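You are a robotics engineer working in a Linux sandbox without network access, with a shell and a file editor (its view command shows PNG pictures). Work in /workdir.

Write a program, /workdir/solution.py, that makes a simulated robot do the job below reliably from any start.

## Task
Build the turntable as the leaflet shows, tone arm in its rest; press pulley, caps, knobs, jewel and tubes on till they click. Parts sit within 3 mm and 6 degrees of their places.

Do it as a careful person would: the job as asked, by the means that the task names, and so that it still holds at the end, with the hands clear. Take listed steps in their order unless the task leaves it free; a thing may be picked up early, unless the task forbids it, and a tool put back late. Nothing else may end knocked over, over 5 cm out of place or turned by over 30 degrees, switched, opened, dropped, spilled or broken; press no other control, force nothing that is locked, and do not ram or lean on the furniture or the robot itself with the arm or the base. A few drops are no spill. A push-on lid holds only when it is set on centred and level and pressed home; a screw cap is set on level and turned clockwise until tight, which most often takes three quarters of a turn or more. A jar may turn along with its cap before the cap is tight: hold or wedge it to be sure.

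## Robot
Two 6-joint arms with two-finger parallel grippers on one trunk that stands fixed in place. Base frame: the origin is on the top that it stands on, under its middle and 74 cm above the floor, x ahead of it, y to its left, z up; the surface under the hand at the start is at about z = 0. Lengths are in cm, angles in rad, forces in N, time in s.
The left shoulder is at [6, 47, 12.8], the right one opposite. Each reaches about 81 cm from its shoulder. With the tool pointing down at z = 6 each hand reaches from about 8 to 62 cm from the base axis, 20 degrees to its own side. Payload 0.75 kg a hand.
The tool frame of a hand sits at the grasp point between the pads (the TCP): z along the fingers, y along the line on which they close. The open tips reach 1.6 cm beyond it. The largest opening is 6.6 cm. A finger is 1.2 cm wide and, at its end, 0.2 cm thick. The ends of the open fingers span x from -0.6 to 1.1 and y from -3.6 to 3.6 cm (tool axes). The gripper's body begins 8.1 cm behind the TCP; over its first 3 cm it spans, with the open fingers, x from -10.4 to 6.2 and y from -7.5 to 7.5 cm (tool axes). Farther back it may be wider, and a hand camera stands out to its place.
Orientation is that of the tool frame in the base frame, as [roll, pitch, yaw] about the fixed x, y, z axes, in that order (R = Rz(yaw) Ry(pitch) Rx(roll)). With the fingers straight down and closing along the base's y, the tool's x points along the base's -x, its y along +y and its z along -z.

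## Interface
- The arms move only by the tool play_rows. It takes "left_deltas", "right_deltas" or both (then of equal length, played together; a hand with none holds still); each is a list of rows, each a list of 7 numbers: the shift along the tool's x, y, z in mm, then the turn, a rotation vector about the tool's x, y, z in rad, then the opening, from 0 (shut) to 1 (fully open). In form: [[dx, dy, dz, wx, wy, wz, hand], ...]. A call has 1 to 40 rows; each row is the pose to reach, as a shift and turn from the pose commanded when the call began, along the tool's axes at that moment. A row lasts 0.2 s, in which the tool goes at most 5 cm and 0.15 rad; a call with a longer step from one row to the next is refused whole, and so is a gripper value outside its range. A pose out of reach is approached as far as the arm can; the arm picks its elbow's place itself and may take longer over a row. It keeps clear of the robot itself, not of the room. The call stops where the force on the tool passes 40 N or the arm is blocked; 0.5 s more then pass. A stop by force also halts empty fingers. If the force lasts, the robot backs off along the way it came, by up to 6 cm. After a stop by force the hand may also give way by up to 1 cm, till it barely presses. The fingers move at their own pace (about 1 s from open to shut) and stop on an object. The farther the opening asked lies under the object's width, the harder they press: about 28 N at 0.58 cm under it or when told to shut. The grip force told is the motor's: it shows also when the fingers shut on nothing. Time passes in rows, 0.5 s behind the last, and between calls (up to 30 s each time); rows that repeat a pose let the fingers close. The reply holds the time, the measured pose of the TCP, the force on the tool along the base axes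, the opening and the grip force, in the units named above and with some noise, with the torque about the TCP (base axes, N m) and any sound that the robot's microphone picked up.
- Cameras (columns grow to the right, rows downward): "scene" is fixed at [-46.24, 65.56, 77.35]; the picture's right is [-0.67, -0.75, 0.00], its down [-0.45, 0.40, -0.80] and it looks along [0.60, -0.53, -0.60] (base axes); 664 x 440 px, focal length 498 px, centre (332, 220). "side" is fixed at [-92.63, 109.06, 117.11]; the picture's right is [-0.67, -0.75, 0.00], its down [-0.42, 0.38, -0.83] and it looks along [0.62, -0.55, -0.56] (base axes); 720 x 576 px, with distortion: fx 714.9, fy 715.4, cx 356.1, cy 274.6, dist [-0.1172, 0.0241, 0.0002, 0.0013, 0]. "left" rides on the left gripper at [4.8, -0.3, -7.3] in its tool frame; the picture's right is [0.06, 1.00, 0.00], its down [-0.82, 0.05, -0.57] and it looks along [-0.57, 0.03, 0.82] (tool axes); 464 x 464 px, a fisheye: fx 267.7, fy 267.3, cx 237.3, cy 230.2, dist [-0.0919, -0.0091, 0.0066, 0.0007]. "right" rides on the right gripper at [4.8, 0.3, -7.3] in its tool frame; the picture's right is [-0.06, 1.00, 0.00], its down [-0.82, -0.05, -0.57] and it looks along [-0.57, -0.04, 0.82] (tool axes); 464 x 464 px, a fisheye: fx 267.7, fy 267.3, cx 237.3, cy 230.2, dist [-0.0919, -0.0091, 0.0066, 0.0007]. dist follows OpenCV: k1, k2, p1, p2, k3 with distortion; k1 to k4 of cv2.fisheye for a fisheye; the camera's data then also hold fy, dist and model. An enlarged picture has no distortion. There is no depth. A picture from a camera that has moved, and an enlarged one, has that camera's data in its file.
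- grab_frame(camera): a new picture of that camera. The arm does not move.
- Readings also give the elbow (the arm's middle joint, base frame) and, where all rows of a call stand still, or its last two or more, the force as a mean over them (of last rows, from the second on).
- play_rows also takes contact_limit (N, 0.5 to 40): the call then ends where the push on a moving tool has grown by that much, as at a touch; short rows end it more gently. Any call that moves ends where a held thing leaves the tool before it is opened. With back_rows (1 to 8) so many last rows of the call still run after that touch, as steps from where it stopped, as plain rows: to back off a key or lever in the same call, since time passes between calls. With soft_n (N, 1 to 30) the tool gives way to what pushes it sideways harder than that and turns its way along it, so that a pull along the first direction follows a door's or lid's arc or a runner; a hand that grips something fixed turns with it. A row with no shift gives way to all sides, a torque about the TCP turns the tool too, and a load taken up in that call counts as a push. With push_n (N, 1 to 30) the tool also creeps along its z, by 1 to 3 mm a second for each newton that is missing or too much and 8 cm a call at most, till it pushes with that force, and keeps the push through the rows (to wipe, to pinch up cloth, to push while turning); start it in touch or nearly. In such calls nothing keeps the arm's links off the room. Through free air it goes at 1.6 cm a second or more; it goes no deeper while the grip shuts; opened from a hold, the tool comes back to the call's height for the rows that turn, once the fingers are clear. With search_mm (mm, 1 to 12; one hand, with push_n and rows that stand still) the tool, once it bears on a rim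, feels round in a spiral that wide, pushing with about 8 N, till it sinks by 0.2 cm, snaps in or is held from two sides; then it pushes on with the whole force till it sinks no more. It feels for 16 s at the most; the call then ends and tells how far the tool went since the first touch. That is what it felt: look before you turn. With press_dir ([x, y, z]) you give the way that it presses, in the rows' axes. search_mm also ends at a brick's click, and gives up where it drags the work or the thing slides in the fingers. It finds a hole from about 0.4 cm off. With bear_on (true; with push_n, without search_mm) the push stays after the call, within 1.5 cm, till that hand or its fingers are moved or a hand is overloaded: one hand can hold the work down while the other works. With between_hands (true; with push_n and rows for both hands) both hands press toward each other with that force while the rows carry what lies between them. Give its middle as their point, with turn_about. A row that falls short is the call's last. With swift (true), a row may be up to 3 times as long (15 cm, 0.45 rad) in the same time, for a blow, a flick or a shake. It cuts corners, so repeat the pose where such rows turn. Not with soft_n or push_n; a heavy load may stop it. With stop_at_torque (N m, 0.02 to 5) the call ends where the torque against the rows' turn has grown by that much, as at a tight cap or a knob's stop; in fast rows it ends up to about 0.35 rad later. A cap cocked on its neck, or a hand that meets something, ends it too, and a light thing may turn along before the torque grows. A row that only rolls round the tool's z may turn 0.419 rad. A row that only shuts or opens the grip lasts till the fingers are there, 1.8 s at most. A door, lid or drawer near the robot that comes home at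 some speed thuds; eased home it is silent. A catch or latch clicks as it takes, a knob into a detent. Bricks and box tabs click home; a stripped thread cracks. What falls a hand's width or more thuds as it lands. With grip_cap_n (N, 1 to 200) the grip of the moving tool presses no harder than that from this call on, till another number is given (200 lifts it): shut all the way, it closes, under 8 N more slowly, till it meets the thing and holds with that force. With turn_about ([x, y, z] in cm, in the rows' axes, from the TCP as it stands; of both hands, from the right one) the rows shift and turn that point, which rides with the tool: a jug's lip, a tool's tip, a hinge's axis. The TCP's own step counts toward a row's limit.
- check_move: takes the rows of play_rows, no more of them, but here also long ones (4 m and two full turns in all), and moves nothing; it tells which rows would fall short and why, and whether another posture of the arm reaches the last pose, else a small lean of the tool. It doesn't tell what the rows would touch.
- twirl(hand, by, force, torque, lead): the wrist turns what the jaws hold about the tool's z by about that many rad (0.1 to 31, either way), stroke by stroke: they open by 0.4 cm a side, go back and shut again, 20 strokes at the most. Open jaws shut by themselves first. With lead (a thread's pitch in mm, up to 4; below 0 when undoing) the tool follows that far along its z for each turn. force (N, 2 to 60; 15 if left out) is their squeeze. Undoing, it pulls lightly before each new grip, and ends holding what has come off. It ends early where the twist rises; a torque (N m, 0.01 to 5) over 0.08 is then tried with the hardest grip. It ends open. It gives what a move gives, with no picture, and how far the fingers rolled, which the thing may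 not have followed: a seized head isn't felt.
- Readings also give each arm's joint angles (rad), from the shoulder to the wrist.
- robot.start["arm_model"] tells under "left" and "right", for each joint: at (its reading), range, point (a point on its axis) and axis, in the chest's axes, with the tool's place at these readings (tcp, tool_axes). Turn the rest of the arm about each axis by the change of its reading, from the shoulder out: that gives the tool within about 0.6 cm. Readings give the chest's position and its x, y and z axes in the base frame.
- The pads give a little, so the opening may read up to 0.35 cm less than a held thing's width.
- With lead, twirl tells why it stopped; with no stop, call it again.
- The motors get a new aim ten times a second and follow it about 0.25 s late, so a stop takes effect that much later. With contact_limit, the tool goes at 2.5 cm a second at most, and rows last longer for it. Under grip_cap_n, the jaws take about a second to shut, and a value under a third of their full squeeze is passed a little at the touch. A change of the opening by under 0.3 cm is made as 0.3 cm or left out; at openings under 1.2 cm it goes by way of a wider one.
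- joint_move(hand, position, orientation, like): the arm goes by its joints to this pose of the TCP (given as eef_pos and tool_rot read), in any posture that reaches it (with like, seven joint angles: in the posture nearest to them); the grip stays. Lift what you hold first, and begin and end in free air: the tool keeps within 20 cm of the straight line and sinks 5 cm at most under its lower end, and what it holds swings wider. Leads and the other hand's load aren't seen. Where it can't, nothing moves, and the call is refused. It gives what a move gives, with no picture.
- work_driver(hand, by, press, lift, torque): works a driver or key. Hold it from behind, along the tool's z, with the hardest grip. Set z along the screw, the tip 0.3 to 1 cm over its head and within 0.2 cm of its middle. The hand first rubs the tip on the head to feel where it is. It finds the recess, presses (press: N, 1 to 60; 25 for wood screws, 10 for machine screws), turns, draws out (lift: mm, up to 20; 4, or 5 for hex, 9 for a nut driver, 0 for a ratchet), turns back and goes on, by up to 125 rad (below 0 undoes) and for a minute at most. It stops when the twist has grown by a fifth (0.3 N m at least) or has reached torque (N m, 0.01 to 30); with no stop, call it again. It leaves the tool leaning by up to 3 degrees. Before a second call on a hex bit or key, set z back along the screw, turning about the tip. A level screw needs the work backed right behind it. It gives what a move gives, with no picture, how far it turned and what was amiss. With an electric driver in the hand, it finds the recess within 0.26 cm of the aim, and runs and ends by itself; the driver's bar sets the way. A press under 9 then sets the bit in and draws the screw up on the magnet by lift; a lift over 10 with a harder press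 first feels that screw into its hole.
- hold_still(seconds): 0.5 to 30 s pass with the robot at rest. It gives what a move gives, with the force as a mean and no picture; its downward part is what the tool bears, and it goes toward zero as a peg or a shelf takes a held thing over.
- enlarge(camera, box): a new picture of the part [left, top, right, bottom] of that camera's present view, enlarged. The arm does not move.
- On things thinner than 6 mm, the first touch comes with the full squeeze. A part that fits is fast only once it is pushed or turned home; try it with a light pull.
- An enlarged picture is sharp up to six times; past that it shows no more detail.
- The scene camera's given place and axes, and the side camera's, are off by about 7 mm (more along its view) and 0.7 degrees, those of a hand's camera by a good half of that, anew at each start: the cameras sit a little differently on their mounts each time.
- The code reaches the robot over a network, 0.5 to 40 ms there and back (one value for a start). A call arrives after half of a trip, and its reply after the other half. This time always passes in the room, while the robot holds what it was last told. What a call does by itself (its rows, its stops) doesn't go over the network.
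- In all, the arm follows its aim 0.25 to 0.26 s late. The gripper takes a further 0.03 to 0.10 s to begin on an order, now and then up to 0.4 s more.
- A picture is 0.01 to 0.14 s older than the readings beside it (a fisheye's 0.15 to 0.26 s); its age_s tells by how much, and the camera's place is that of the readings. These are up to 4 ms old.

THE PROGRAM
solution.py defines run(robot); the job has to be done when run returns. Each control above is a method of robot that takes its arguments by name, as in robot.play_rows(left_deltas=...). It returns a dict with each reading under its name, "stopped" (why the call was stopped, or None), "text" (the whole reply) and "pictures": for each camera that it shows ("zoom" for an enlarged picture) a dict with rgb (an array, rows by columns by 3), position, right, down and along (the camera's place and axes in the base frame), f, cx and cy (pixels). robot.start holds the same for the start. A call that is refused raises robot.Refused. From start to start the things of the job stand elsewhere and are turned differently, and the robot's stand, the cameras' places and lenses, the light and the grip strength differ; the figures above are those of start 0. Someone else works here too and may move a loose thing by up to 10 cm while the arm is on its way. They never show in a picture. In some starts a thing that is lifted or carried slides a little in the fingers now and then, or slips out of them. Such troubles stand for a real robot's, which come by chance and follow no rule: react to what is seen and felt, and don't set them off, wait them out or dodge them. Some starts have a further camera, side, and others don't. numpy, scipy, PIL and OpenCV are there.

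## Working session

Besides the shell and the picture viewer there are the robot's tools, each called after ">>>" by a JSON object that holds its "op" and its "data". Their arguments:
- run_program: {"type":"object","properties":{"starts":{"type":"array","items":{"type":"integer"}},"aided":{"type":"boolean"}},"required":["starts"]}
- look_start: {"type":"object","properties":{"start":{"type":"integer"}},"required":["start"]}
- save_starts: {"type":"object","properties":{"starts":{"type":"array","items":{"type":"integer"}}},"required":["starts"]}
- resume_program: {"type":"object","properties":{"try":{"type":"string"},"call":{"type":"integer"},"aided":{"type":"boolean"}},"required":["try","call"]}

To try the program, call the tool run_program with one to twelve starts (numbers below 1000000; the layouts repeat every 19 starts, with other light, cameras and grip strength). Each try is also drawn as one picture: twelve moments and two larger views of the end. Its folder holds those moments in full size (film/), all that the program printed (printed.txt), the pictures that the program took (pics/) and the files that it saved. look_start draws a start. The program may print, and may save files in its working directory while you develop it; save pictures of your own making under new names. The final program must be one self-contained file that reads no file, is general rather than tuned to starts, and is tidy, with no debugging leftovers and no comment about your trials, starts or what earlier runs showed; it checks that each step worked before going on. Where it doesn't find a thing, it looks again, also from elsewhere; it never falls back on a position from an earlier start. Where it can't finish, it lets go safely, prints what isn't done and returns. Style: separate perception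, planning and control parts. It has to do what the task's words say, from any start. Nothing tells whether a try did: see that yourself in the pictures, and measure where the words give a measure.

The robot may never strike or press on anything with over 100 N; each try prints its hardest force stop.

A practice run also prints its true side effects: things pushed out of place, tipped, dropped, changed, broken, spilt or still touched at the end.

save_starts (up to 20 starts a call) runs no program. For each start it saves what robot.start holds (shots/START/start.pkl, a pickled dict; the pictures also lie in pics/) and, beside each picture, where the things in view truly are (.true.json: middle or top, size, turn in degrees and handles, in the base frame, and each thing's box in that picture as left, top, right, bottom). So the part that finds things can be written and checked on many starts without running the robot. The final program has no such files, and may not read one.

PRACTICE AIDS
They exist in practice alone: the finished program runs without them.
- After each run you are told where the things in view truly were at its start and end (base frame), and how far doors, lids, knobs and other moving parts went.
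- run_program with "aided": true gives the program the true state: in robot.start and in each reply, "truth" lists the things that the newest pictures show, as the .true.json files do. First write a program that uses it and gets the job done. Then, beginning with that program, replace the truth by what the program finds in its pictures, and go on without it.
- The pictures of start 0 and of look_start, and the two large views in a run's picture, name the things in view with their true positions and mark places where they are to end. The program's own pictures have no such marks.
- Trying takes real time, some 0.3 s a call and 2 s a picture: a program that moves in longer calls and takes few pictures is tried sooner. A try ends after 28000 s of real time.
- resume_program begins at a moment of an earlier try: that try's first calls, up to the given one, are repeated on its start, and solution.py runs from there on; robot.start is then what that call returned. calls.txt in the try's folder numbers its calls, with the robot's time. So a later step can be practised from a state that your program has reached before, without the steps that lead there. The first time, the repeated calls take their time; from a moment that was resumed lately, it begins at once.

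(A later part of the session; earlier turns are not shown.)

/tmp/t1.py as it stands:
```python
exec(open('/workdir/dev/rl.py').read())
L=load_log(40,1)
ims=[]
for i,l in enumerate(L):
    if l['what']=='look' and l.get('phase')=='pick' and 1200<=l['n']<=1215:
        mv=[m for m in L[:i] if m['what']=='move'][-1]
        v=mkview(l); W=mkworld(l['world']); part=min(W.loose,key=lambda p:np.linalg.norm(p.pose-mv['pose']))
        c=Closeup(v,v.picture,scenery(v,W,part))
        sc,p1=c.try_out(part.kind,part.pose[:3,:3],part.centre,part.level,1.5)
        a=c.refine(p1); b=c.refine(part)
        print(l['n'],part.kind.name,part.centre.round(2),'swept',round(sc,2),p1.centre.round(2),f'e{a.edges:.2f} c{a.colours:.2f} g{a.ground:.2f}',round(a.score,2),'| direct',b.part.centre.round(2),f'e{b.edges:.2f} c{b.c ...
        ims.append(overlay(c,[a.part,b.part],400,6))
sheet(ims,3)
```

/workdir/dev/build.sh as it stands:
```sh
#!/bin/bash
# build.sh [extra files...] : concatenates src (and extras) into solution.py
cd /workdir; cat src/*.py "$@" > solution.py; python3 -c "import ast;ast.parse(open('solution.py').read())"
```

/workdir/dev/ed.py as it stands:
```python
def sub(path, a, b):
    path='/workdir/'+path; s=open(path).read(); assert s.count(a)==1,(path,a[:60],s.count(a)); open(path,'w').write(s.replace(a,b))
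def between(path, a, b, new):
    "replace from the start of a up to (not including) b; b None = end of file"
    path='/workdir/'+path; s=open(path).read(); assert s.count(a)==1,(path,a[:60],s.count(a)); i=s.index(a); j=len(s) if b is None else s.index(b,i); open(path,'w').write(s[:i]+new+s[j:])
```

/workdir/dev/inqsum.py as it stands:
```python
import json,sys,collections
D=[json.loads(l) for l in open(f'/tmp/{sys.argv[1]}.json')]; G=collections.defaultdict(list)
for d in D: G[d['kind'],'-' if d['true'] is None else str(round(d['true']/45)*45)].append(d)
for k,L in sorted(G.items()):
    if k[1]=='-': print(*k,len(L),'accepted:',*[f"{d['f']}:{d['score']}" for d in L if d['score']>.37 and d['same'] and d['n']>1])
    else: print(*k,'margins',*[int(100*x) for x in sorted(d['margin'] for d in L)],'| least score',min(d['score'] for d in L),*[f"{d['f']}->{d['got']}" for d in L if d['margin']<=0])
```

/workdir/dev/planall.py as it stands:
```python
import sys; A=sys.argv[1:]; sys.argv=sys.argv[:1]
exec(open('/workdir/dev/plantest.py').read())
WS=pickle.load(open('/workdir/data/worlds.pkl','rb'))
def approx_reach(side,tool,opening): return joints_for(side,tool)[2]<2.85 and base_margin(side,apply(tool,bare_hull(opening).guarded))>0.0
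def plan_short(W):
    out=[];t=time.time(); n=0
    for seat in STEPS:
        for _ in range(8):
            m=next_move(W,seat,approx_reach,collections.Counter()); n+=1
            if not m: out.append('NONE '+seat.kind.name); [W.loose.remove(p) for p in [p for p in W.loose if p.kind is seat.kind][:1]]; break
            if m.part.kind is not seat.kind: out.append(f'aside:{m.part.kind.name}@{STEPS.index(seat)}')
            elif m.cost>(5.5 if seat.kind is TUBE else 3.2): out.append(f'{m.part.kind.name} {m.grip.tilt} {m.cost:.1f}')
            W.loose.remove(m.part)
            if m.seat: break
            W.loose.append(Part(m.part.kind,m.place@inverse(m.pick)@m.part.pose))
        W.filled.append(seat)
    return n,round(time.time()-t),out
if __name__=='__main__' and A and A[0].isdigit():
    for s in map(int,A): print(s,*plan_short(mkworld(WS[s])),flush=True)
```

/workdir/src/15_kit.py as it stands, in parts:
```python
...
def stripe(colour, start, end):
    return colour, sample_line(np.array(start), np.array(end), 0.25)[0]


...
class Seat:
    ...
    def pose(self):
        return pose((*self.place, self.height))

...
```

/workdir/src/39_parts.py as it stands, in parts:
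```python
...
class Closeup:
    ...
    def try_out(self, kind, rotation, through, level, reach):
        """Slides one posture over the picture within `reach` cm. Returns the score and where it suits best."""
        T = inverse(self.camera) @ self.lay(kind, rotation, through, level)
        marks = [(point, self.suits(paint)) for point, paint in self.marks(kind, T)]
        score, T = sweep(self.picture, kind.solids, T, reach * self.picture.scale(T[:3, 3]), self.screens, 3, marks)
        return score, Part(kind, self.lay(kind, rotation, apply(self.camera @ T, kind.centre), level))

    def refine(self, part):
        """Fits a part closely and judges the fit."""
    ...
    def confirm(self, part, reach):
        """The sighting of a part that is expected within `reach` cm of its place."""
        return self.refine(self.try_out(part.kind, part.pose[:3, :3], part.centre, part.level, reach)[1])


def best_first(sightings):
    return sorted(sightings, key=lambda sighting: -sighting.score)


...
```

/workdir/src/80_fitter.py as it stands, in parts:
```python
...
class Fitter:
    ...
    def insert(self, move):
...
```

View /tmp/a.png

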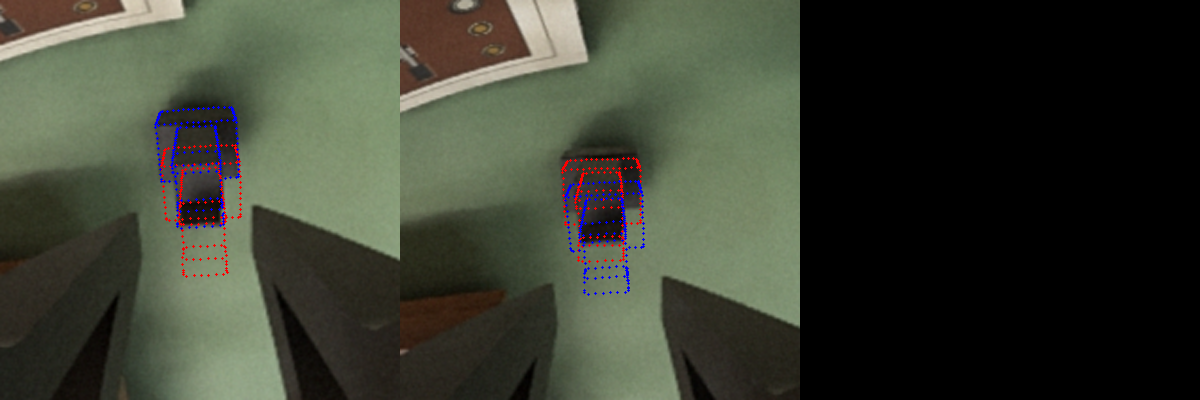

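```bash
cd /workdir && python3 - <<'E'
import sys; sys.path.insert(0,'dev')
from ed import *
sub('src/39_parts.py','''        return self.refine(self.try_out(part.kind, part.pose[:3, :3], part.centre, part.level, reach)[1])
''','''        slid = self.try_out(part.kind, part.pose[:3, :3], part.centre, part.level, reach)[1]
        starts = [slid, part] if np.linalg.norm(slid.centre - part.centre) > 0.5 else [slid]
        return best_first(map(self.refine, starts))[0]
''')
E
cat src/15_kit.py
```

```text
# =============================================================================
# The kit: shapes of the plinth and the parts (cm), and the leaflet's steps
# =============================================================================

DECK_HEIGHT = 4.6     # the plinth's frame lies in the middle of its deck
DECK_CORNER = np.array([17.0, 11.0])
MAT_HEIGHT = 2.5      # of the platter's top above its foot


def pin(x, y, radius, foot, top):
    tip = max(radius - 0.12, radius * 2 / 3)
    return post(x, y, [(radius, foot), (radius, top - 0.22), (tip, top)], [(radius, foot), (tip, top)])


def socket(x, y, outer, inner, height):
    return post(x, y, [(outer, 0.0), (outer, height - 0.13)], [(outer, 0.0), (outer, height), (inner, height - 0.12)])


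def knob_shaft(x, y):
    corners = [(x + 0.605 * math.sin(k * math.pi / 3), y + 0.605 * math.cos(k * math.pi / 3), z)
               for k in range(6) for z in (0.0, 0.21)]
    return [Block(corners), pin(x, y, 0.3, 0.21, 1.2)]


WELL, IDLER_PIN, SPINDLE = (-12.82, 0.5), (-11.14, 2.45), (-7.0, 0.5)
LAMP, CAPACITOR_RING, PILLAR_PIN, REST_PEG = (1.8, -9.0), (1.2, 8.8), (6.2, 5.5), (6.2, -3.5)
KNOB_SHAFTS = [(-14.9, -8.3), (13.8, -3.8), (13.8, -8.2)]
TUBE_SOCKETS = [(13.8, 8.5), (13.8, 4.6), (13.8, 0.7)]

PLINTH = [box((-17.0, 17.0), (-11.0, 11.0), (-3.72, 0.0)),
          post(*WELL, [(1.97, -0.1), (1.97, 0.02)], [(1.97, 0.025)]),
          post(*IDLER_PIN, [(0.5, 0.0), (0.5, 1.4)]), pin(*IDLER_PIN, 0.3, 1.4, 3.0),
          pin(*SPINDLE, 0.36, 0.0, 6.32),
          post(*LAMP, [(0.9, 0.0), (0.9, 0.23)], [(0.9, 0.23)]), pin(*LAMP, 0.4, 0.23, 1.03),
          socket(*CAPACITOR_RING, 1.325, 1.037, 1.0), pin(*PILLAR_PIN, 0.4, 0.0, 2.2),
          Block([(REST_PEG[0] + i * x, REST_PEG[1] + j * y, z) for i in (-1, 1) for j in (-1, 1)
                 for x, y, z in ((0.3, 0.6, 0.0), (0.3, 0.6, 1.41), (0.176, 0.475, 1.62))]),
          *[solid for shaft in KNOB_SHAFTS for solid in knob_shaft(*shaft)],
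          *[socket(*place, 1.428, 1.14, 0.7) for place in TUBE_SOCKETS]]


def wheel(radius, height, bore, *marks, chamfer=0.06):
    side = [(radius, chamfer), (radius, height - chamfer), (radius - chamfer, height)]
    return [Lathe([(radius - chamfer, 0.0), *side], side + [(r, z) for r in (bore, *marks) for z in (0.0, height)])]


def cap(radius, height, bore, *marks, chamfer=0.06):
    profile = [(radius - chamfer, 0.0), (radius, chamfer), (radius, height - 0.3), (radius - 0.3, height)][not chamfer:]
    return [Lathe(profile, profile + [(bore, 0.0), (bore + 0.12, 0.0)] + [(r, height) for r in marks])]


# Hues against that of the green table (see `hue`): the usual one, and its spread.
PAINTS = {"table": ((0.0, 0.0, -0.1), (0.05, 0.05, 0.35)), "wood": ((0.75, -0.12, -0.3), (0.17, 0.13, 0.35)),
          "black": ((0.16, 0.21, -0.8), (0.06, 0.07, 0.32)), "steel": ((0.15, 0.21, 0.2), (0.05, 0.05, 0.33)),
          "cream": ((0.19, 0.08, 0.25), (0.06, 0.07, 0.4)), "glass": ((0.1, 0.13, -0.38), (0.06, 0.08, 0.28)),
          "brass": ((0.41, -0.8, -0.4), (0.11, 0.28, 0.45)), "brown": ((0.37, 0.01, -0.8), (0.11, 0.08, 0.3)),
          "orange": ((0.62, -0.38, -0.25), (0.13, 0.18, 0.4)), "red": ((1.15, 0.07, -0.48), (0.16, 0.11, 0.32)),
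          "green": ((-0.83, -0.48, -0.48), (0.18, 0.12, 0.3)), "blue": ((-0.2, 0.53, -0.15), (0.12, 0.12, 0.35)),
          "hole": ((0.2, 0.0, -1.5), (0.9, 0.7, 0.42)), "dull": ((0.15, 0.0, -0.6), (0.15, 0.15, 0.5))}


def band(colour, radius, height):
    """A circle of points where a part has this colour."""
    return colour, sample_circle(radius + 0.005, height + 0.005, 0.35)[0]


def stripe(colour, start, end):
    return colour, sample_line(np.array(start), np.array(end), 0.25)[0]


def gleam(colour, radius, foot, top):
    """Stripes along the upper side of a cylinder that lies with its x axis down."""
    return [stripe(colour, *[rot_z(turn) @ [-radius - 0.005, 0.0, z] for z in (foot, top)]) for turn in (-0.5, 0.0, 0.5)]


def faces(colour, radius, height):
    """Such circles on the top and on the underside."""
    return [band(colour, radius, height), band(colour, radius, -0.01)]


def underside(colour, radius):
    """Such a circle on a cap's underside, and its dark bore."""
    return [band(colour, radius, -0.01), band("hole", 0.15, -0.01)]


UPRIGHT, LYING, UPSIDE_DOWN = np.eye(3), rot_y(math.pi / 2), rot_y(math.pi)
CAP_RESTS = (UPRIGHT, LYING, rot_y(0.75 * math.pi), UPSIDE_DOWN)


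@dataclass(frozen=True, eq=False)
class Hold:
    """A place where the fingers can take a part."""
    width: float            # between the fingers
    height: float           # of the fingertips' ends above the part's foot
    spin: int = 0           # the way round the part (degrees)
    frame: np.ndarray = None      # that stands in for the part's own, if the hold is good for carrying only
    risk: float = 0.0       # what it costs to plan with this hold
    endwise: bool = False
    slope: float = 0.28     # the most that the line between the fingers may rise along its length


def by_its_ends(length, radius, skews=(0,)):
    """The holds on the two ends of a round part that lies. Those askew are set off towards its top, which is round."""
    lying = pose((0.0, radius, length / 2), turn_between([0.0, 1.0, 0.0], UP))
    return [Hold(length, max(radius - 0.5, 0.25), flip + skew, lying @ pose((skew / 75, 0.0, 0.0)), 2.3 if skew else 1.5, True)
            for flip in (0, 180) for skew in skews]


def by_its_rod(roll, depth, slope):
    """The holds on the tone arm's rod, rolled about it by so many degrees, with the tips so far past its axis."""
    frame = pose((0.0, -4.5, 1.3), rot_y(math.radians(roll))) @ pose(-1.3 * UP)
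    return [Hold(0.66, 1.3 - depth, spin, frame, 0.6, slope=slope) for spin in (90, -90)]


@dataclass(eq=False)
class Kind:
    """A kind of part. Its frame lies at its foot, z up along the axis by which it is fitted."""
    name: str
    solids: list
    paint: list
    holds: list
    turns: int = 0      # 0 if it is round, else how many ways round look the same
    rests: tuple = (UPRIGHT, LYING)     # the ways up in which it can rest, but for those that look the same
    reversible: bool = False    # it is the same either way up
    lying_paint: list = None    # if other: metal mirrors the table, and has its own colour only where it faces up
    polished: bool = False      # its outline is faint when it lies

    def __post_init__(self):
        self.points = np.concatenate([solid.surface(0.3) for solid in self.solids])
        self.centre = (self.points.min(0) + self.points.max(0)) / 2
        self.extent = np.linalg.norm(self.points - self.centre, axis=1).max()
        self.height = self.points[:, 2].max()
        if not self.turns and self.extent < 5.0:
            self.holds = self.holds + by_its_ends(self.height, self.points[:, 0].max())

    @property
    def leanings(self):
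        """Some of the ways up in which it can be propped on something."""
        slants = (0.16, 0.4) if self.extent > 5.0 else (0.4,)
        if self.turns:
            return [rot(sign * slant * axis) @ rest
                    for rest in self.rests for axis in np.eye(3)[:2] for sign in (1, -1) for slant in slants]
        slants += (0.78, 1.17) if self.reversible else (0.78, 1.17, 1.97, 2.36, 2.74)
        return [rot_y(slant) for slant in slants]

    @functools.cache
    def marks(self, lying):
        """Points of known colour, and their colours."""
        paint = lying and self.lying_paint or self.paint
        return np.concatenate([points for _, points in paint]), [colour for colour, points in paint for _ in points]


MOTOR = Kind("motor",
             [Lathe([(1.5, 0.0), (1.6, 0.1), (1.6, 3.3), (1.5, 3.4)], [(1.6, 0.1), (1.6, 3.3), (1.5, 3.4), (0.42, 3.42)]),
              pin(0, 0, 0.2, 3.4, 4.6)],
             [band("steel", 1.2, 3.4), band("steel", 0.7, 3.4), band("brass", 0.3, 3.42)], [Hold(3.2, 2.65)],
             lying_paint=gleam("steel", 1.6, 0.1, 3.3) + gleam("steel", 0.2, 3.4, 4.38), polished=True)
PULLEY = Kind("motor pulley", cap(0.74, 1.35, 0.22),
              [band("brass", 0.25, 1.35), band("brass", 0.59, 1.2), band("brass", 0.74, 0.5), *underside("brass", 0.55)],
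              [Hold(1.5, 0.35)], rests=CAP_RESTS, lying_paint=[*gleam("brass", 0.74, 0.06, 1.05), band("hole", 0.12, -0.01)])
IDLER = Kind("idler wheel", wheel(1.74, 0.9, 0.435, 1.2),
             faces("steel", 0.8, 0.9) + faces("black", 1.46, 0.9) + [band("black", 1.74, 0.45)],
             [Hold(3.48, 0.25)], reversible=True)
BEARING = Kind("thrust bearing", wheel(1.1, 1.2, 0.495),
               faces("steel", 0.77, 1.2), [Hold(2.2, 0.35)], reversible=True,
               lying_paint=gleam("steel", 1.1, 0.06, 1.14), polished=True)
DRUM = Kind("drive drum", wheel(2.7, 2.5, 0.495, chamfer=0.1),
            faces("blue", 1.0, 2.5) + faces("blue", 2.2, 2.5) + [band("blue", 2.7, 1.2)],
            [Hold(5.4, 1.4)], reversible=True)
IDLER_CAP = Kind("idler cap", cap(0.7, 1.12, 0.31),
                 [band("red", 0.2, 1.12), band("red", 0.55, 0.97), band("red", 0.7, 0.4), *underside("red", 0.55)],
                 [Hold(1.4, 0.22)], rests=CAP_RESTS)
JEWEL = Kind("lamp jewel", cap(0.8, 1.4, 0.42),
             [band("green", 0.25, 1.4), band("green", 0.65, 1.25), band("green", 0.8, 0.5), *underside("green", 0.65)],
             [Hold(1.6, 0.35)], rests=CAP_RESTS)
KNOB = Kind("knob", cap(1.16, 1.78, 0.33, 0.7, chamfer=0.0),
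            [band("brass", 0.4, 1.78), band("cream", 1.0, 1.64), band("cream", 1.16, 0.9), *underside("cream", 0.8)],
            [Hold(2.3, 0.5)], rests=CAP_RESTS)
CAPACITOR = Kind("capacitor",
                 [Lathe([(0.9, 0.0), (1.0, 0.1), (1.0, 3.7), (0.9, 3.8)], [(1.0, 0.1), (0.9, 3.8), (0.7, 3.8)])],
                 [band("steel", 0.4, 3.8), band("orange", 0.82, 3.8), band("orange", 1.0, 3.0), band("orange", 1.0, 2.0),
                  band("orange", 0.5, -0.01)],
                 [Hold(2.0, 2.0)], rests=(UPRIGHT, LYING, UPSIDE_DOWN),
                 lying_paint=[band("orange", 1.0, 1.0), band("orange", 1.0, 2.8),
                              *[band(colour, r, z) for r in (0.25, 0.45) for colour, z in (("orange", -0.01), ("dull", 3.8))]])
TUBE = Kind("tube",
            [Lathe([(1.0, 0.0), (1.1, 0.15), (1.1, 1.6), (1.06, 1.6), (1.06, 4.26)], [(1.0, 0.0), (1.1, 1.6)]),
             Ball((0.0, 0.0, 4.26), 1.06)],
            [band("brown", 1.1, 0.5), band("brown", 1.1, 1.15), band("glass", 1.06, 2.4), band("glass", 1.06, 3.4)],
            [Hold(2.12, 2.3), *by_its_ends(5.32, 1.06, (22, -22))])
PLATTER = Kind("platter",
               [Lathe([(9.0, 0.0), (9.0, 2.4), (8.9, 2.5), (1.9, 2.5), (1.9, 3.72), (1.82, 3.8)],
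                      [(9.0, 2.4), (8.73, 2.5), (1.9, 2.51), (1.9, 3.72), (0.495, 3.8)])],
               [band("cream", 1.2, 3.8), band("black", 3.5, 2.5), band("black", 8.0, 2.5)],
               [Hold(3.8, 2.8)], rests=(UPRIGHT,))
SPINDLE_CAP = Kind("spindle cap", cap(0.96, 1.36, 0.39),
                   [band("black", 0.35, 1.36), band("black", 0.8, 1.22), band("black", 0.96, 0.5), *underside("black", 0.7)],
                   [Hold(1.92, 0.35)], rests=CAP_RESTS)
REST = Kind("arm rest",
            [box((-0.94, 0.94), (-1.2, 1.2), (0.0, 2.05)), box((-0.8, 0.8), (-0.56, 0.56), (2.05, 4.8)),
             *[Block([(side * x, y, z) for y in (-0.56, 0.56)
                      for x, z in ((0.5, 4.8), (0.8, 4.8), (0.8, 5.82), (0.5, 5.5))]) for side in (1, -1)]],
            [stripe("black", (x, y, 2.1), (x, y, 4.7)) for x, y in ((0.81, 0), (-0.81, 0), (0, 0.57), (0, -0.57))]
            + [stripe("black", (-0.6, y, z), (0.6, y, z)) for y, z in ((0.9, 2.06), (-0.9, 2.06), (0.0, 4.81))],
            [Hold(1.12, 3.0), Hold(1.6, 3.0, 90)], turns=2, rests=(UPRIGHT, LYING, LYING @ rot_z(math.pi / 2)))
PILLAR = Kind("arm pillar",
              [Lathe([(1.3, 0.0), (1.3, 2.4), (0.9, 3.0), (0.9, 3.98)], [(0.45, 0.0), (1.3, 0.05), (1.3, 2.4), (0.9, 3.98)]),
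               pin(0, 0, 0.35, 3.98, 5.78)],
              [band("steel", 0.63, 3.98), band("steel", 0.08, 5.78)], [Hold(2.6, 1.3)], polished=True,
              lying_paint=gleam("steel", 1.3, 0.0, 2.4) + gleam("steel", 0.9, 3.0, 3.98) + gleam("steel", 0.35, 3.98, 5.56))
TONE_ARM = Kind("tone arm",
                [Lathe([(1.07, 0.0), (1.07, 2.0)], [(1.07, 0.02), (1.07, 2.0), (0.48, 2.0)]),
                 box((-0.5, 0.5), (0.85, 4.3), (0.9, 1.6)), pin(0, 3.45, 0.3, 1.6, 3.05),
                 rod((0, -1.0, 1.3), (0, -12.1, 1.3), 0.33), box((-0.86, 0.86), (-15.25, -12.1), (1.0, 1.6)),
                 box((-0.72, 0.72), (-14.95, -12.8), (0.0, 1.0))],
                [band("black", 0.78, 2.0), stripe("black", (0, 1.3, 1.61), (0, 2.8, 1.61)),
                 stripe("steel", (0, -2.0, 1.64), (0, -11.0, 1.64)), stripe("black", (0, -12.5, 1.61), (0, -15.0, 1.61)),
                 *[stripe("red", (x, -13.1, z), (x, -14.6, z)) for x, z in ((0.73, 0.45), (-0.73, 0.45), (0.0, -0.01))]],
                [Hold(2.14, 0.6, 90), Hold(2.14, 0.6, -90), *by_its_rod(0, 0.55, 0.28),
                 *[hold for roll in (45, -45, 90, -90, 135, -135) for hold in by_its_rod(roll, 0.38, 0.75)]], turns=1,
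                rests=(*[rot_y(math.radians(roll)) for roll in (0, 90, -90, 133, -133)], rot([0.077, 0, 0]) @ UPSIDE_DOWN),
                lying_paint=[stripe(colour, (side * x, *start), (side * x, *end)) for side in (1, -1) for colour, x, start, end in (
                    ("steel", 0.34, (-4.0, 1.3), (-9.0, 1.3)), ("steel", 0.31, (3.45, 1.7), (3.45, 2.8)),
                    ("black", 0.51, (1.3, 1.25), (4.1, 1.25)), ("black", 1.08, (0.0, 0.2), (0.0, 1.8)),
                    ("black", 0.87, (-12.4, 1.3), (-15.0, 1.3)),
                    ("red", 0.73, (-13.0, 0.3), (-14.8, 0.3)), ("red", 0.73, (-13.0, 0.6), (-14.8, 0.6)))])
COUNTERWEIGHT = Kind("counterweight", wheel(1.25, 1.3, 0.435),
                     faces("steel", 0.8, 1.3), [Hold(2.5, 0.4)], reversible=True,
                     lying_paint=gleam("steel", 1.25, 0.06, 1.24), polished=True)


@dataclass(eq=False)
class Seat:
    """Where a part belongs, in the plinth's frame."""
    kind: Kind
    place: tuple
    height: float       # of the part's foot once it is home
    mouth: float        # of the part's foot when it first meets its pin or socket
    clicks: bool = False

    @property
    def pose(self):
        return pose((*self.place, self.height))

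    @property
    def solids(self):
        return moved(self.kind.solids, self.pose)


STEPS = [Seat(MOTOR, WELL, -2.4, 0.0),
         Seat(PULLEY, WELL, 1.25, 2.2, clicks=True),
         Seat(IDLER, IDLER_PIN, 1.4, 3.0), Seat(BEARING, SPINDLE, 0.0, 6.32),
         Seat(DRUM, SPINDLE, 1.2, 6.32), Seat(IDLER_CAP, IDLER_PIN, 2.35, 3.0, clicks=True),
         Seat(JEWEL, LAMP, 0.25, 1.03, clicks=True),
         *[Seat(KNOB, shaft, 0.25, 1.2, clicks=True) for shaft in KNOB_SHAFTS],
         Seat(CAPACITOR, CAPACITOR_RING, 0.0, 1.0),
         *[Seat(TUBE, place, 0.0, 0.7, clicks=True) for place in TUBE_SOCKETS],
         Seat(PLATTER, SPINDLE, 1.7, 4.3),
         Seat(SPINDLE_CAP, SPINDLE, 5.5, 6.32, clicks=True),
         Seat(REST, REST_PEG, 0.0, 1.62), Seat(PILLAR, PILLAR_PIN, 0.0, 2.2),
         Seat(TONE_ARM, PILLAR_PIN, 3.98, 5.78),
         Seat(COUNTERWEIGHT, (PILLAR_PIN[0], PILLAR_PIN[1] + 3.45), 5.45, 7.03)]
KINDS = list(dict.fromkeys(seat.kind for seat in STEPS))
```

```bash
cd /workdir && cat dev/inqeval.sh; cat dev/sv.py | head -20; sed -n 1,200p src/55_moves.py
```

```text
export OMP_NUM_THREADS=1 OPENBLAS_NUM_THREADS=1; cd /workdir; o=$1; shift
python3 dev/inqeval.py 0/2 "$@" > /tmp/e0.txt & python3 dev/inqeval.py 1/2 "$@" > /tmp/e1.txt; wait; cat /tmp/e0.txt /tmp/e1.txt > /tmp/$o.json; python3 dev/inqsum.py $o
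exec(open('/workdir/dev/ba.py').read())
import json,truths
def load_views(s,run='010'):
    V=pickle.load(open(f'/workdir/runs/{run}_start{s}/log.pkl','rb')); st=pickle.load(open(f'/workdir/shots/{s}/start.pkl','rb'))
    M={h:ArmModel(h,inverse(read_pose(st,h))@camera_pose(st['pictures'][h])) for h in SIDES}
    views=[View(M[v['h']],v['q'],v['op'],load_pic(v['c'])) for v in V]
    for v,w in zip(views,V): v.other=w['other']
    return M,views
def calibrated(s):
    M,V=load_views(s); E,P=pickle.load(open('/workdir/data/cal010.pkl','rb'))[s]
    for h in SIDES: M[h].set(E[h])
    return M,V,P
# =============================================================================
# Planning: how to hold a part, and by which moves to bring it to its seat
# =============================================================================

CLEARANCE = 1.1     # by which the fingers are opened wider than a part
DOUBT = 0.7         # by which a part seen from afar may lie nearer to the plinth
SLIGHT_TILTS = (0, 12, -12, 20, -20, 30, -30, 40, -40)
STEEP_TILTS = tuple(sign * tilt for tilt in (35, 45, 50, 58, 75, 90, 105, 125, 135, 145, 165, 180) for sign in (1, -1))
SHUT = Hold(0.0, 0.0)


@dataclass(frozen=True)
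class Grip:
    """A way of holding a part: the arm, the place on the part, and the hand's tilt from its axis (degrees)."""
    side: str
    hold: Hold
    tilt: int

    @property
    def opening(self):
        return min(self.hold.width + CLEARANCE, FULL_OPENING)

    def tool(self, kind):
        """The tool's pose in the part's frame."""
        hold, tilt = self.hold, math.radians(self.tilt)
        overhang = 0.3 * abs(math.cos(tilt)) + 0.5 * abs(math.sin(tilt))
        height = max(hold.height + 0.3, min(hold.height, 0.2) + overhang)
        if abs(self.tilt) > 110:
            height = min(height, kind.height - 0.2 - overhang)
        tool = hand_down(UP * height, math.radians(hold.spin), tilt) @ pose(-PINCH)
        return tool if hold.frame is None else hold.frame @ tool


@dataclass(frozen=True)
class Poke(Grip):
    """The shut fingertips poised over a part's top, with their lower corner near its axis."""
    POISE = 0.7
    opening = 0.0

    def tool(self, kind):
        tip = np.array([TIP_X + np.clip(0.055 * self.tilt, -0.45, 0.45), 0.0, TIP_Z])
        return hand_down(UP * (kind.height + self.POISE), 0.0, math.radians(self.tilt)) @ pose(-tip)


@dataclass(order=True)
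class Stance:
    """The tool's pose for a grip on a part that rests somewhere, and how awkward that is."""
    cost: float
    tool: np.ndarray = field(compare=False)
    gap: float = field(default=None, compare=False)      # measured only when needed; a small one adds to the cost
    confirmed: bool = field(default=False, compare=False)


class Station:
    """A pose in which a part rests, to be taken from or brought to. `rise` is the straight way above it."""

    def __init__(self, part, rise, obstacles):
        self.kind, self.pose, self.rise, self.obstacles = part.kind, part.pose, rise, obstacles
        self._stances = {}

    def stances(self, grip):
        """The stances for a grip that have not been ruled out, the cheapest first."""
        if grip not in self._stances:
            self._stances[grip] = sorted(self.find_stances(grip))
        return self._stances[grip]

    def least_cost(self, grip):
        return min((stance.cost for stance in self.stances(grip)), default=math.inf)

    def stance(self, grip):
        """The best stance for this grip that has room, or None."""
        stances = self.stances(grip)
        while stances and stances[0].gap is None:
            first = stances.pop(0)
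            first.gap = self.clearance(grip, first.tool)
            if first.gap > 0.2:
                first.cost += 1.5 * (1.0 - first.gap) ** 3
                bisect.insort(stances, first)
        return stances[0] if stances else None

    def confirm(self, grip, in_reach):
        """Strikes off the best stances for a grip till the robot allows one. Returns whether the first stands."""
        first = self.stance(grip)
        while (stance := self.stance(grip)) and not stance.confirmed:
            stance.confirmed = in_reach(grip.side, stance.tool, grip.opening)
            if not stance.confirmed:
                self.stances(grip).pop(0)
        return first is not None and first.confirmed

    def find_stances(self, grip):
        count, held = self.kind.turns or 24, grip.tool(self.kind)
        for turn in np.arange(count) * 2 * math.pi / count:
            tool = self.pose @ pose(rotation=rot_z(turn)) @ held
            slope = abs(tool[2, 1]) / grip.hold.slope
            if slope < 1.0 and tool[2, 2] < -0.5 and within_limits(q := joints_for(grip.side, tool)):
                above = joints_for(grip.side, shifted(tool, UP * self.rise))
                if within_limits(above) and np.abs(q - above).max() < 1.0:
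                    yield Stance(posture_cost(q) + 2 * math.acos(min(1.0, -tool[2, 2])) ** 2 + 0.8 * slope ** 2, tool)

    def clearance(self, grip, tool):
        """The least gap about the hand on its way down to this pose, up to 1 cm."""
        gap, hull = 1.0, bare_hull(grip.opening)
        for height in (0.0, 1.5, 3.5, 6.0, 9.0):
            if gap > 0.2:
                q = joints_for(grip.side, raised(grip.side, tool, tool[2, 3] + height))
                gap = self.obstacles[grip.side].gap(q, hull, gap)
        return gap


def posture_cost(q):
    """Small for joints that are well within their limits, an elbow that is bent and a hand that is not rolled far."""
    margin = np.minimum(q - JOINT_LOW, JOINT_HIGH - q)
    return float(3 * (np.maximum(0.3 - margin, 0) ** 2).sum() + 6 * max(0.98 - q[2], 0.0) ** 2 + 0.02 * q[5] ** 2)


@dataclass
class Move:
    """One pick and place. `seat` is None if the part is only put down to be taken anew."""
    part: Part
    grip: Grip
    pick: np.ndarray      # the tool's poses
    place: np.ndarray
    seat: Seat
    cost: float           # of this move and those that must follow


Link = collections.namedtuple("Link", "cost grip start end")


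class Planner:
    """Finds the cheapest chain of moves that brings a part to its seat, by way of free places if need be.

    `in_reach` tells whether the robot allows a tool pose; `failures` counts the vain attempts with each grip.
    """

    MOVE_COST = 1.0

    def __init__(self, world, part, in_reach, failures):
        self.world, self.part, self.kind = world, part, part.kind
        self.in_reach, self.failures = in_reach, failures
        self.obstacles = {side: Obstacles(side, world, part) for side in SIDES}
        self.start = Station(part, 1.5, self.obstacles)
        self.levels = (0.0, DECK_HEIGHT)
        self.upright = part.pose[2, 2] > 0.7
        self.grips = [Grip(side, hold, tilt) for hold in self.kind.holds for tilt in self.tilts(hold) for side in SIDES]

    def tilts(self, hold):
        """The tilts of the hand that are worth trying with a hold."""
        if hold.endwise:
            return (-20, -30, -40, -50) if is_lying(self.part.pose) else ()
        if hold.slope > 0.5:
            return () if self.upright else (0, 20, -20)
        return SLIGHT_TILTS + (() if self.upright else STEEP_TILTS)

    def easiest(self, grips, surcharge):
        """The grip with the cheapest stance at the part that the robot allows, and its cost; or None and infinity."""
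        def cost(grip):
            return self.start.least_cost(grip) + surcharge(grip)

        while (hope := cost(grip := min(grips, key=cost))) < math.inf:
            if self.start.stance(grip) and cost(grip) == hope and self.start.confirm(grip, self.in_reach):
                return grip, hope
        return None, math.inf

    def cost_to_take(self):
        return self.easiest(self.grips, lambda grip: grip.hold.risk)[1]

    def best_poke(self):
        """The best way to press the part down from above, and the tool's pose poised for it; or None."""
        pokes = [Poke(side, SHUT, tilt) for tilt in SLIGHT_TILTS + (4, -4, 8, -8) for side in SIDES]
        poke = self.easiest(pokes, lambda poke: 0.25 * self.failures[poke])[0]
        return poke and (poke, self.start.stance(poke).tool)

    def move_aside(self, now, seat):
        """A move that can be made in the world `now`, and leaves the part where it can be taken in this one."""
        self.start = Station(self.part, 1.5, {side: Obstacles(side, now, self.part) for side in SIDES})
        self.levels = (0.0,)
        return self.first_move(seat, direct=False)

    def first_move(self, seat, direct=True):
        goal = Station(Part(self.kind, self.world.plinth @ seat.pose), seat.mouth - seat.height + 1.0, self.obstacles)
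        while chain := self.cheapest_chain(self.start, goal, direct):
            if all(station.confirm(link.grip, self.in_reach) for link in chain for station in (link.start, link.end)):
                _, grip, start, end = chain[0]
                return Move(self.part, grip, start.stance(grip).tool, end.stance(grip).tool,
                            seat if end is goal else None, sum(link.cost for link in chain))
        return None

    def cheapest_chain(self, start, goal, direct):
        best, least, visited = None, 30.0, set()
        queue = [(0.0, start, [])]
        while queue:
            queue.sort(key=lambda entry: entry[0])
            spent, here, chain = queue.pop(0)
            if (direct or chain) and (last := self.link(here, goal, least - spent, fitting=True)):
                best, least = chain + [last], spent + last.cost
            if least - spent > 2 * self.MOVE_COST + (0.0 if self.upright else 2.0):
                for stop in self.free_stations:
                    if stop not in visited and (step := self.link(here, stop, least - spent - self.MOVE_COST)):
                        visited.add(stop)
```

```bash
cd /workdir && sed -n 200,310p src/55_moves.py; cat dev/touch2.sh; cat dev/touchtest.py
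```

```text
                        visited.add(stop)
                        queue.append((spent + step.cost, stop, chain + [step]))
        return best

    def link(self, start, end, limit, fitting=False):
        """The cheapest single move between two stations that costs less than `limit`, or None."""
        best, hopes = None, []
        for grip in self.grips:
            cost = self.MOVE_COST + grip.hold.risk + 0.3 * self.failures[grip]
            if fitting and self.kind is TUBE and grip.tilt < 0:     # the camera would see the glass end on
                cost += 0.6
            if not (fitting and grip.hold.frame is not None) and cost + start.least_cost(grip) < limit:
                hopes.append((cost + start.least_cost(grip) + end.least_cost(grip), cost, grip))
        for hope, cost, grip in sorted(hopes, key=lambda entry: entry[0]):
            if hope < limit and start.stance(grip) and end.stance(grip):
                cost += start.stance(grip).cost + end.stance(grip).cost
                if cost < limit:
                    limit, best = cost, Link(cost, grip, start, end)
        return best

    def free_stations(self):
        """Free places for the part, in each useful posture. A tube is not stood up, as its glass hardly shows then."""
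        headings = [rot_z(k * math.pi / 3) for k in range(6)]
        rotations = headings if self.kind.turns else [UPRIGHT]
        if not self.upright:
            lying = [heading @ rest for rest in filter(is_lying, self.kind.rests) for heading in headings]
            rotations = lying if self.kind is TUBE else rotations + lying
        return [Station(Part(self.kind, at), 1.5, self.obstacles)
                for at in free_poses(self.world, self.part, rotations, self.levels)]


def free_poses(world, part, rotations, levels):
    """For each rotation a few roomy poses of the part: handy for the one arm, for the other, or for both."""
    solids = world.things(part)[1:] + world.furniture() + BASE_PLATES
    grids = np.array([level_grid(((4.0, 60.0), (-56.0, 56.0)), 1.0, level) for level in levels])
    beyond_deck = world.beyond_deck(grids)
    room = np.where(grids[..., 2] > 1.0, 0.5 - beyond_deck, beyond_deck - 0.5)
    for solid, height in itertools.product(solids, (-0.1, 0.5, 2.0, 4.0)):
        room = np.minimum(room, solid.distance(grids + UP * height))
    away = np.array([np.linalg.norm((grids - SHOULDER[side])[..., :2], axis=-1) for side in SIDES])
    cramped = np.maximum(18.0 - np.linalg.norm(grids[..., :2], axis=-1), 0.0)
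    for rotation in rotations:
        footprint = np.zeros((25, 25), np.uint8)
        footprint[tuple(np.round((part.kind.points - part.kind.centre) @ rotation[:2].T).astype(int).T + 12)] = 1
        spare = np.array([cv2.erode(layer, footprint, borderValue=0.0) for layer in room])
        for awkward in (np.abs(away - 38).max(0), *np.abs(away - 38)):
            cost = np.where(spare > 1.8, 0.25 * np.maximum(awkward, 8) + 0.5 * cramped - np.minimum(spare, 6.0), np.inf)
            for _ in range(3):
                if np.isfinite(cost.min()):
                    place = grids[np.unravel_index(np.argmin(cost), cost.shape)]
                    cost[np.linalg.norm(grids - place, axis=-1) < 7] = np.inf
                    yield resting(part.kind, rotation, place)


def next_move(world, seat, in_reach, failures):
    """The next move towards filling a seat, or None. Parts that lie on the turntable, would be hemmed in later,
    or hem in the part that is due, are moved aside first."""
    def planner(part, at=world):
        return Planner(at, part, in_reach, failures)

    def first_aside(parts):
        for part in parts:
            later, its_seat = world.when_due(part.kind, False)
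            if part.kind is not seat.kind and (move := planner(part, later).move_aside(world, its_seat)):
                return move
        return None

    def best_move(parts):
        moves = filter(None, (planner(part).first_move(seat) for part in parts if part.kind is seat.kind))
        return min(moves, key=lambda move: move.cost, default=None)

    for part in world.loose:
        if part.level == 0.0 and not part.can_wait:
            later = world.when_due(part.kind, True)[0]
            later.plinth = shifted(world.plinth, DOUBT * world.outward(part.centre))
            cost = planner(part, later).cost_to_take()
            part.can_wait = cost < 0.85 or cost < planner(part).cost_to_take() + 0.5
    urgent = [part for part in world.loose if not part.can_wait]
    beside = (part for part in world.loose for due in world.loose
              if due.kind is seat.kind and math.dist(part.centre, due.centre) < part.kind.extent + 7.0)
    return first_aside(urgent) or best_move(urgent) or best_move(world.loose) or first_aside(beside)


class Approach:
    """The straight way down of a held part to the pose `at`, turned as little as can be from how it is held now."""

    def __init__(self, at, load, tool):
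        now, turns = (tool @ load.pose)[:3, :3], load.kind.turns
        options = [at[:3, :3] @ rot_z(2 * math.pi * k / turns) for k in range(turns)]
        options = options or [turn_between(now[:, 2], at[:3, 2]) @ now]
        self.home = pose(at[:3, 3], max(options, key=lambda rotation: np.trace(rotation @ now.T)))
        self.held = load.pose

    def tool(self, height):
        """The tool's pose with the part so high above its home."""
        return shifted(self.home, UP * height) @ inverse(self.held)

    def foot(self, tool):
        return (tool @ self.held)[:3, 3]

    def height(self, tool):
        return self.foot(tool)[2] - self.home[2, 3]


export OMP_NUM_THREADS=1 OPENBLAS_NUM_THREADS=1; cd /workdir; n=$1; shift
python3 dev/touchtest.py seed=0 n=$n "$@" > /tmp/a.txt 2>&1 & python3 dev/touchtest.py seed=$n n=$n "$@" > /tmp/b.txt 2>&1; wait; cat /tmp/a.txt /tmp/b.txt > /tmp/ab.txt; grep -c ok /tmp/ab.txt; grep -v " ok " /tmp/ab.txt | sort -k3
# touchtest.py seed=N n=N [kinds=a,b] : can a fallen part that has come to rest AGAINST something be planned for?
exec(open('/workdir/dev/planall.py').read())
opt=dict(a.split('=') for a in A); names=opt.get('kinds','').replace('_',' ').split(',') if 'kinds' in opt else [k.name for k in KINDS if k is not PLATTER]+['knob','knob','tube','tube']
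if 'x' in opt: exec(open(opt['x']).read())
def case(i):
    R=np.random.default_rng(i)
    while True:
        s=int(R.integers(19)); kind=KN[names[i%len(names)]]; W=mkworld(WS[s]); seat=[x for x in STEPS if x.kind is kind][-1]
        own=[p for p in W.loose if p.kind is kind]
        if not own: continue
        src=own[R.integers(len(own))].centre; W.filled=STEPS[:STEPS.index(seat)]; W.loose=[p for p in W.loose if KINDS.index(p.kind)>KINDS.index(kind)]
        for p in W.loose: p.can_wait=True
        f=0 if R.random()<0.75 else R.random(); c=src+f*((W.plinth@seat.pose)[:3,3]-src)+R.normal(0,3,3); c[2]=DECK_HEIGHT*(W.beyond_deck(c)<0)
        if c[2] and STEPS[14] in W.filled and math.dist(apply(inverse(W.plinth),c)[:2],SPINDLE)<9: continue
        z=1 if kind in(IDLER,DRUM) or R.random()<0.3 else 0
        P=[r for _,r in as_fallen([kind]) if abs(r[2,2]-z)<0.1]; rotn=P[R.integers(len(P))]
        way=unit(np.cross(rotn[:,2],UP))*R.choice([-1,1]) if not z else rot_z(R.random()*7)[:,0]
        S=[('plinth' if j==0 else 'deckthing',x) for j,x in enumerate(moved(W.turntable(),W.plinth))]+[(p.kind.name.replace(' ','_'),x) for p in W.loose for x in p.solids]+[('stand' if j==0 else 'robot',x) for j,x in enumerate(W.furniture())]+[('plate',x) for x in BASE_PLATES]
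        S=[(n,x) for n,x in S if np.linalg.norm(x.centre-c)<x.extent+25 or n=='plinth']
        def gap(c,rotn):
            pts=apply(resting(kind,rotn,c),kind.points); pts=pts[pts[:,2]>c[2]+0.2]; return min((x.distance(pts).min() if not(n=='plinth' and c[2]) else 9,n) for n,x in S)
        if gap(c,rotn)[0]<0: continue
        gone=0
        while (g:=gap(c,rotn))[0]>0.03 and gone<14: c=c+way*g[0]; gone+=g[0]
        if gone>=14 or (c[2] and W.beyond_deck(c)>-0.3): continue
        if g[1] in('plinth','stand') and not z and kind is not TONE_ARM and R.random()<0.6:
            x=[x for n,x in S if n==g[1]][0]; q=c+UP*(1.0 if g[1]=='plinth' else 0.3); nrm=unit(np.array([x.distance((q+e*.01)[None])[0]-x.distance(q[None])[0] for e in np.eye(3)])*[1,1,0])
            ax=np.cross(nrm,UP); rotn=turn_between(rotn[:,2],ax*np.sign(ax@rotn[:,2]))@rotn; c=c+nrm*2; gone=0
            while (g:=gap(c,rotn))[0]>0.03 and gone<6: c=c-nrm*g[0]; gone+=g[0]
            if g[0]<-0.05: continue
        p=Part(kind,resting(kind,rotn,c),True)
        if not inside(apply(p.pose,kind.points),W.table,1).all(): continue
        W.loose.append(p); return s,W,seat,p,z,g[1]
if 'n' in opt or 'only' in opt:
  for i in (map(int,opt['only'].split(',')) if 'only' in opt else range(int(opt['seed']),int(opt['seed'])+int(opt['n']))):
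    s,W,seat,p,z,what=case(i); t=time.time(); m=next_move(W,seat,approx_reach,collections.Counter())
    r=min(np.linalg.norm((p.centre-x)[:2]) for x in SHOULDER.values())
    print(i,'ok' if m else 'NONE',what,p.kind.name.replace(' ','_'),z,'L',s,p.centre.round(0),f'r{r:.0f} deck{W.beyond_deck(p.centre):.1f}',f'{m.cost:.1f}' if m else f'take {Planner(W,p,approx_reach,collections.Counter()).cost_to_take():.1f}',f'{time.time()-t:.0f}s',flush=True)
```

```bash
cd /workdir && python3 - <<'E'
import sys; sys.path.insert(0,'dev')
from ed import *
sub('src/55_moves.py','(-20, -30, -40, -50) if','(-20, -30, -40, -50, -145) if')
sub('src/15_kit.py','''            + [stripe("black", (-0.6, y, z), (0.6, y, z)) for y, z in ((0.9, 2.06), (-0.9, 2.06), (0.0, 4.81))],''',
'''            + [stripe("black", (-0.6, y, z), (0.6, y, z))
               for y, z in ((1.21, 1.0), (-1.21, 1.0), (0.9, 2.06), (-0.9, 2.06), (0.0, 4.81))]
            + [stripe("black", (x, -0.4, 5.68), (x, 0.4, 5.68)) for x in (0.65, -0.65)],''')
E
dev/build.sh dev/hooks.py; python3 /tmp/t1.py; cp /tmp/a.png /tmp/b.png; ls /tmp/*.json | tail -30; time bash dev/inqeval.sh rest2 true=1 noprop=1 kinds=arm_rest
```

```text
1207 arm rest [ 49.76 -22.7    2.94] swept 0.67 [ 49.57 -22.78   2.91] e0.41 c0.56 g0.99 0.54 | direct [ 49.71 -22.76   2.96] e0.41 c0.57 g0.99 0.54
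1209 arm rest [ 48.32 -22.68   2.91] swept 0.58 [ 49.19 -22.72   2.91] e0.22 c0.60 g0.96 0.4 | direct [ 48.37 -22.71   2.9 ] e0.17 c0.64 g0.84 0.35
/tmp/base.json
/tmp/v1.json
/tmp/v2.json
/tmp/v3.json
/tmp/v4.json
/tmp/v5.json
/tmp/v6.json
arm rest 0 margins 19 19 19 19 20 20 20 21 21 23 | least score 0.58
arm rest 90 margins 7 10 10 12 13 13 16 18 | least score 0.42
real	1m2.771s
user	1m46.160s
sys	0m0.939s
```

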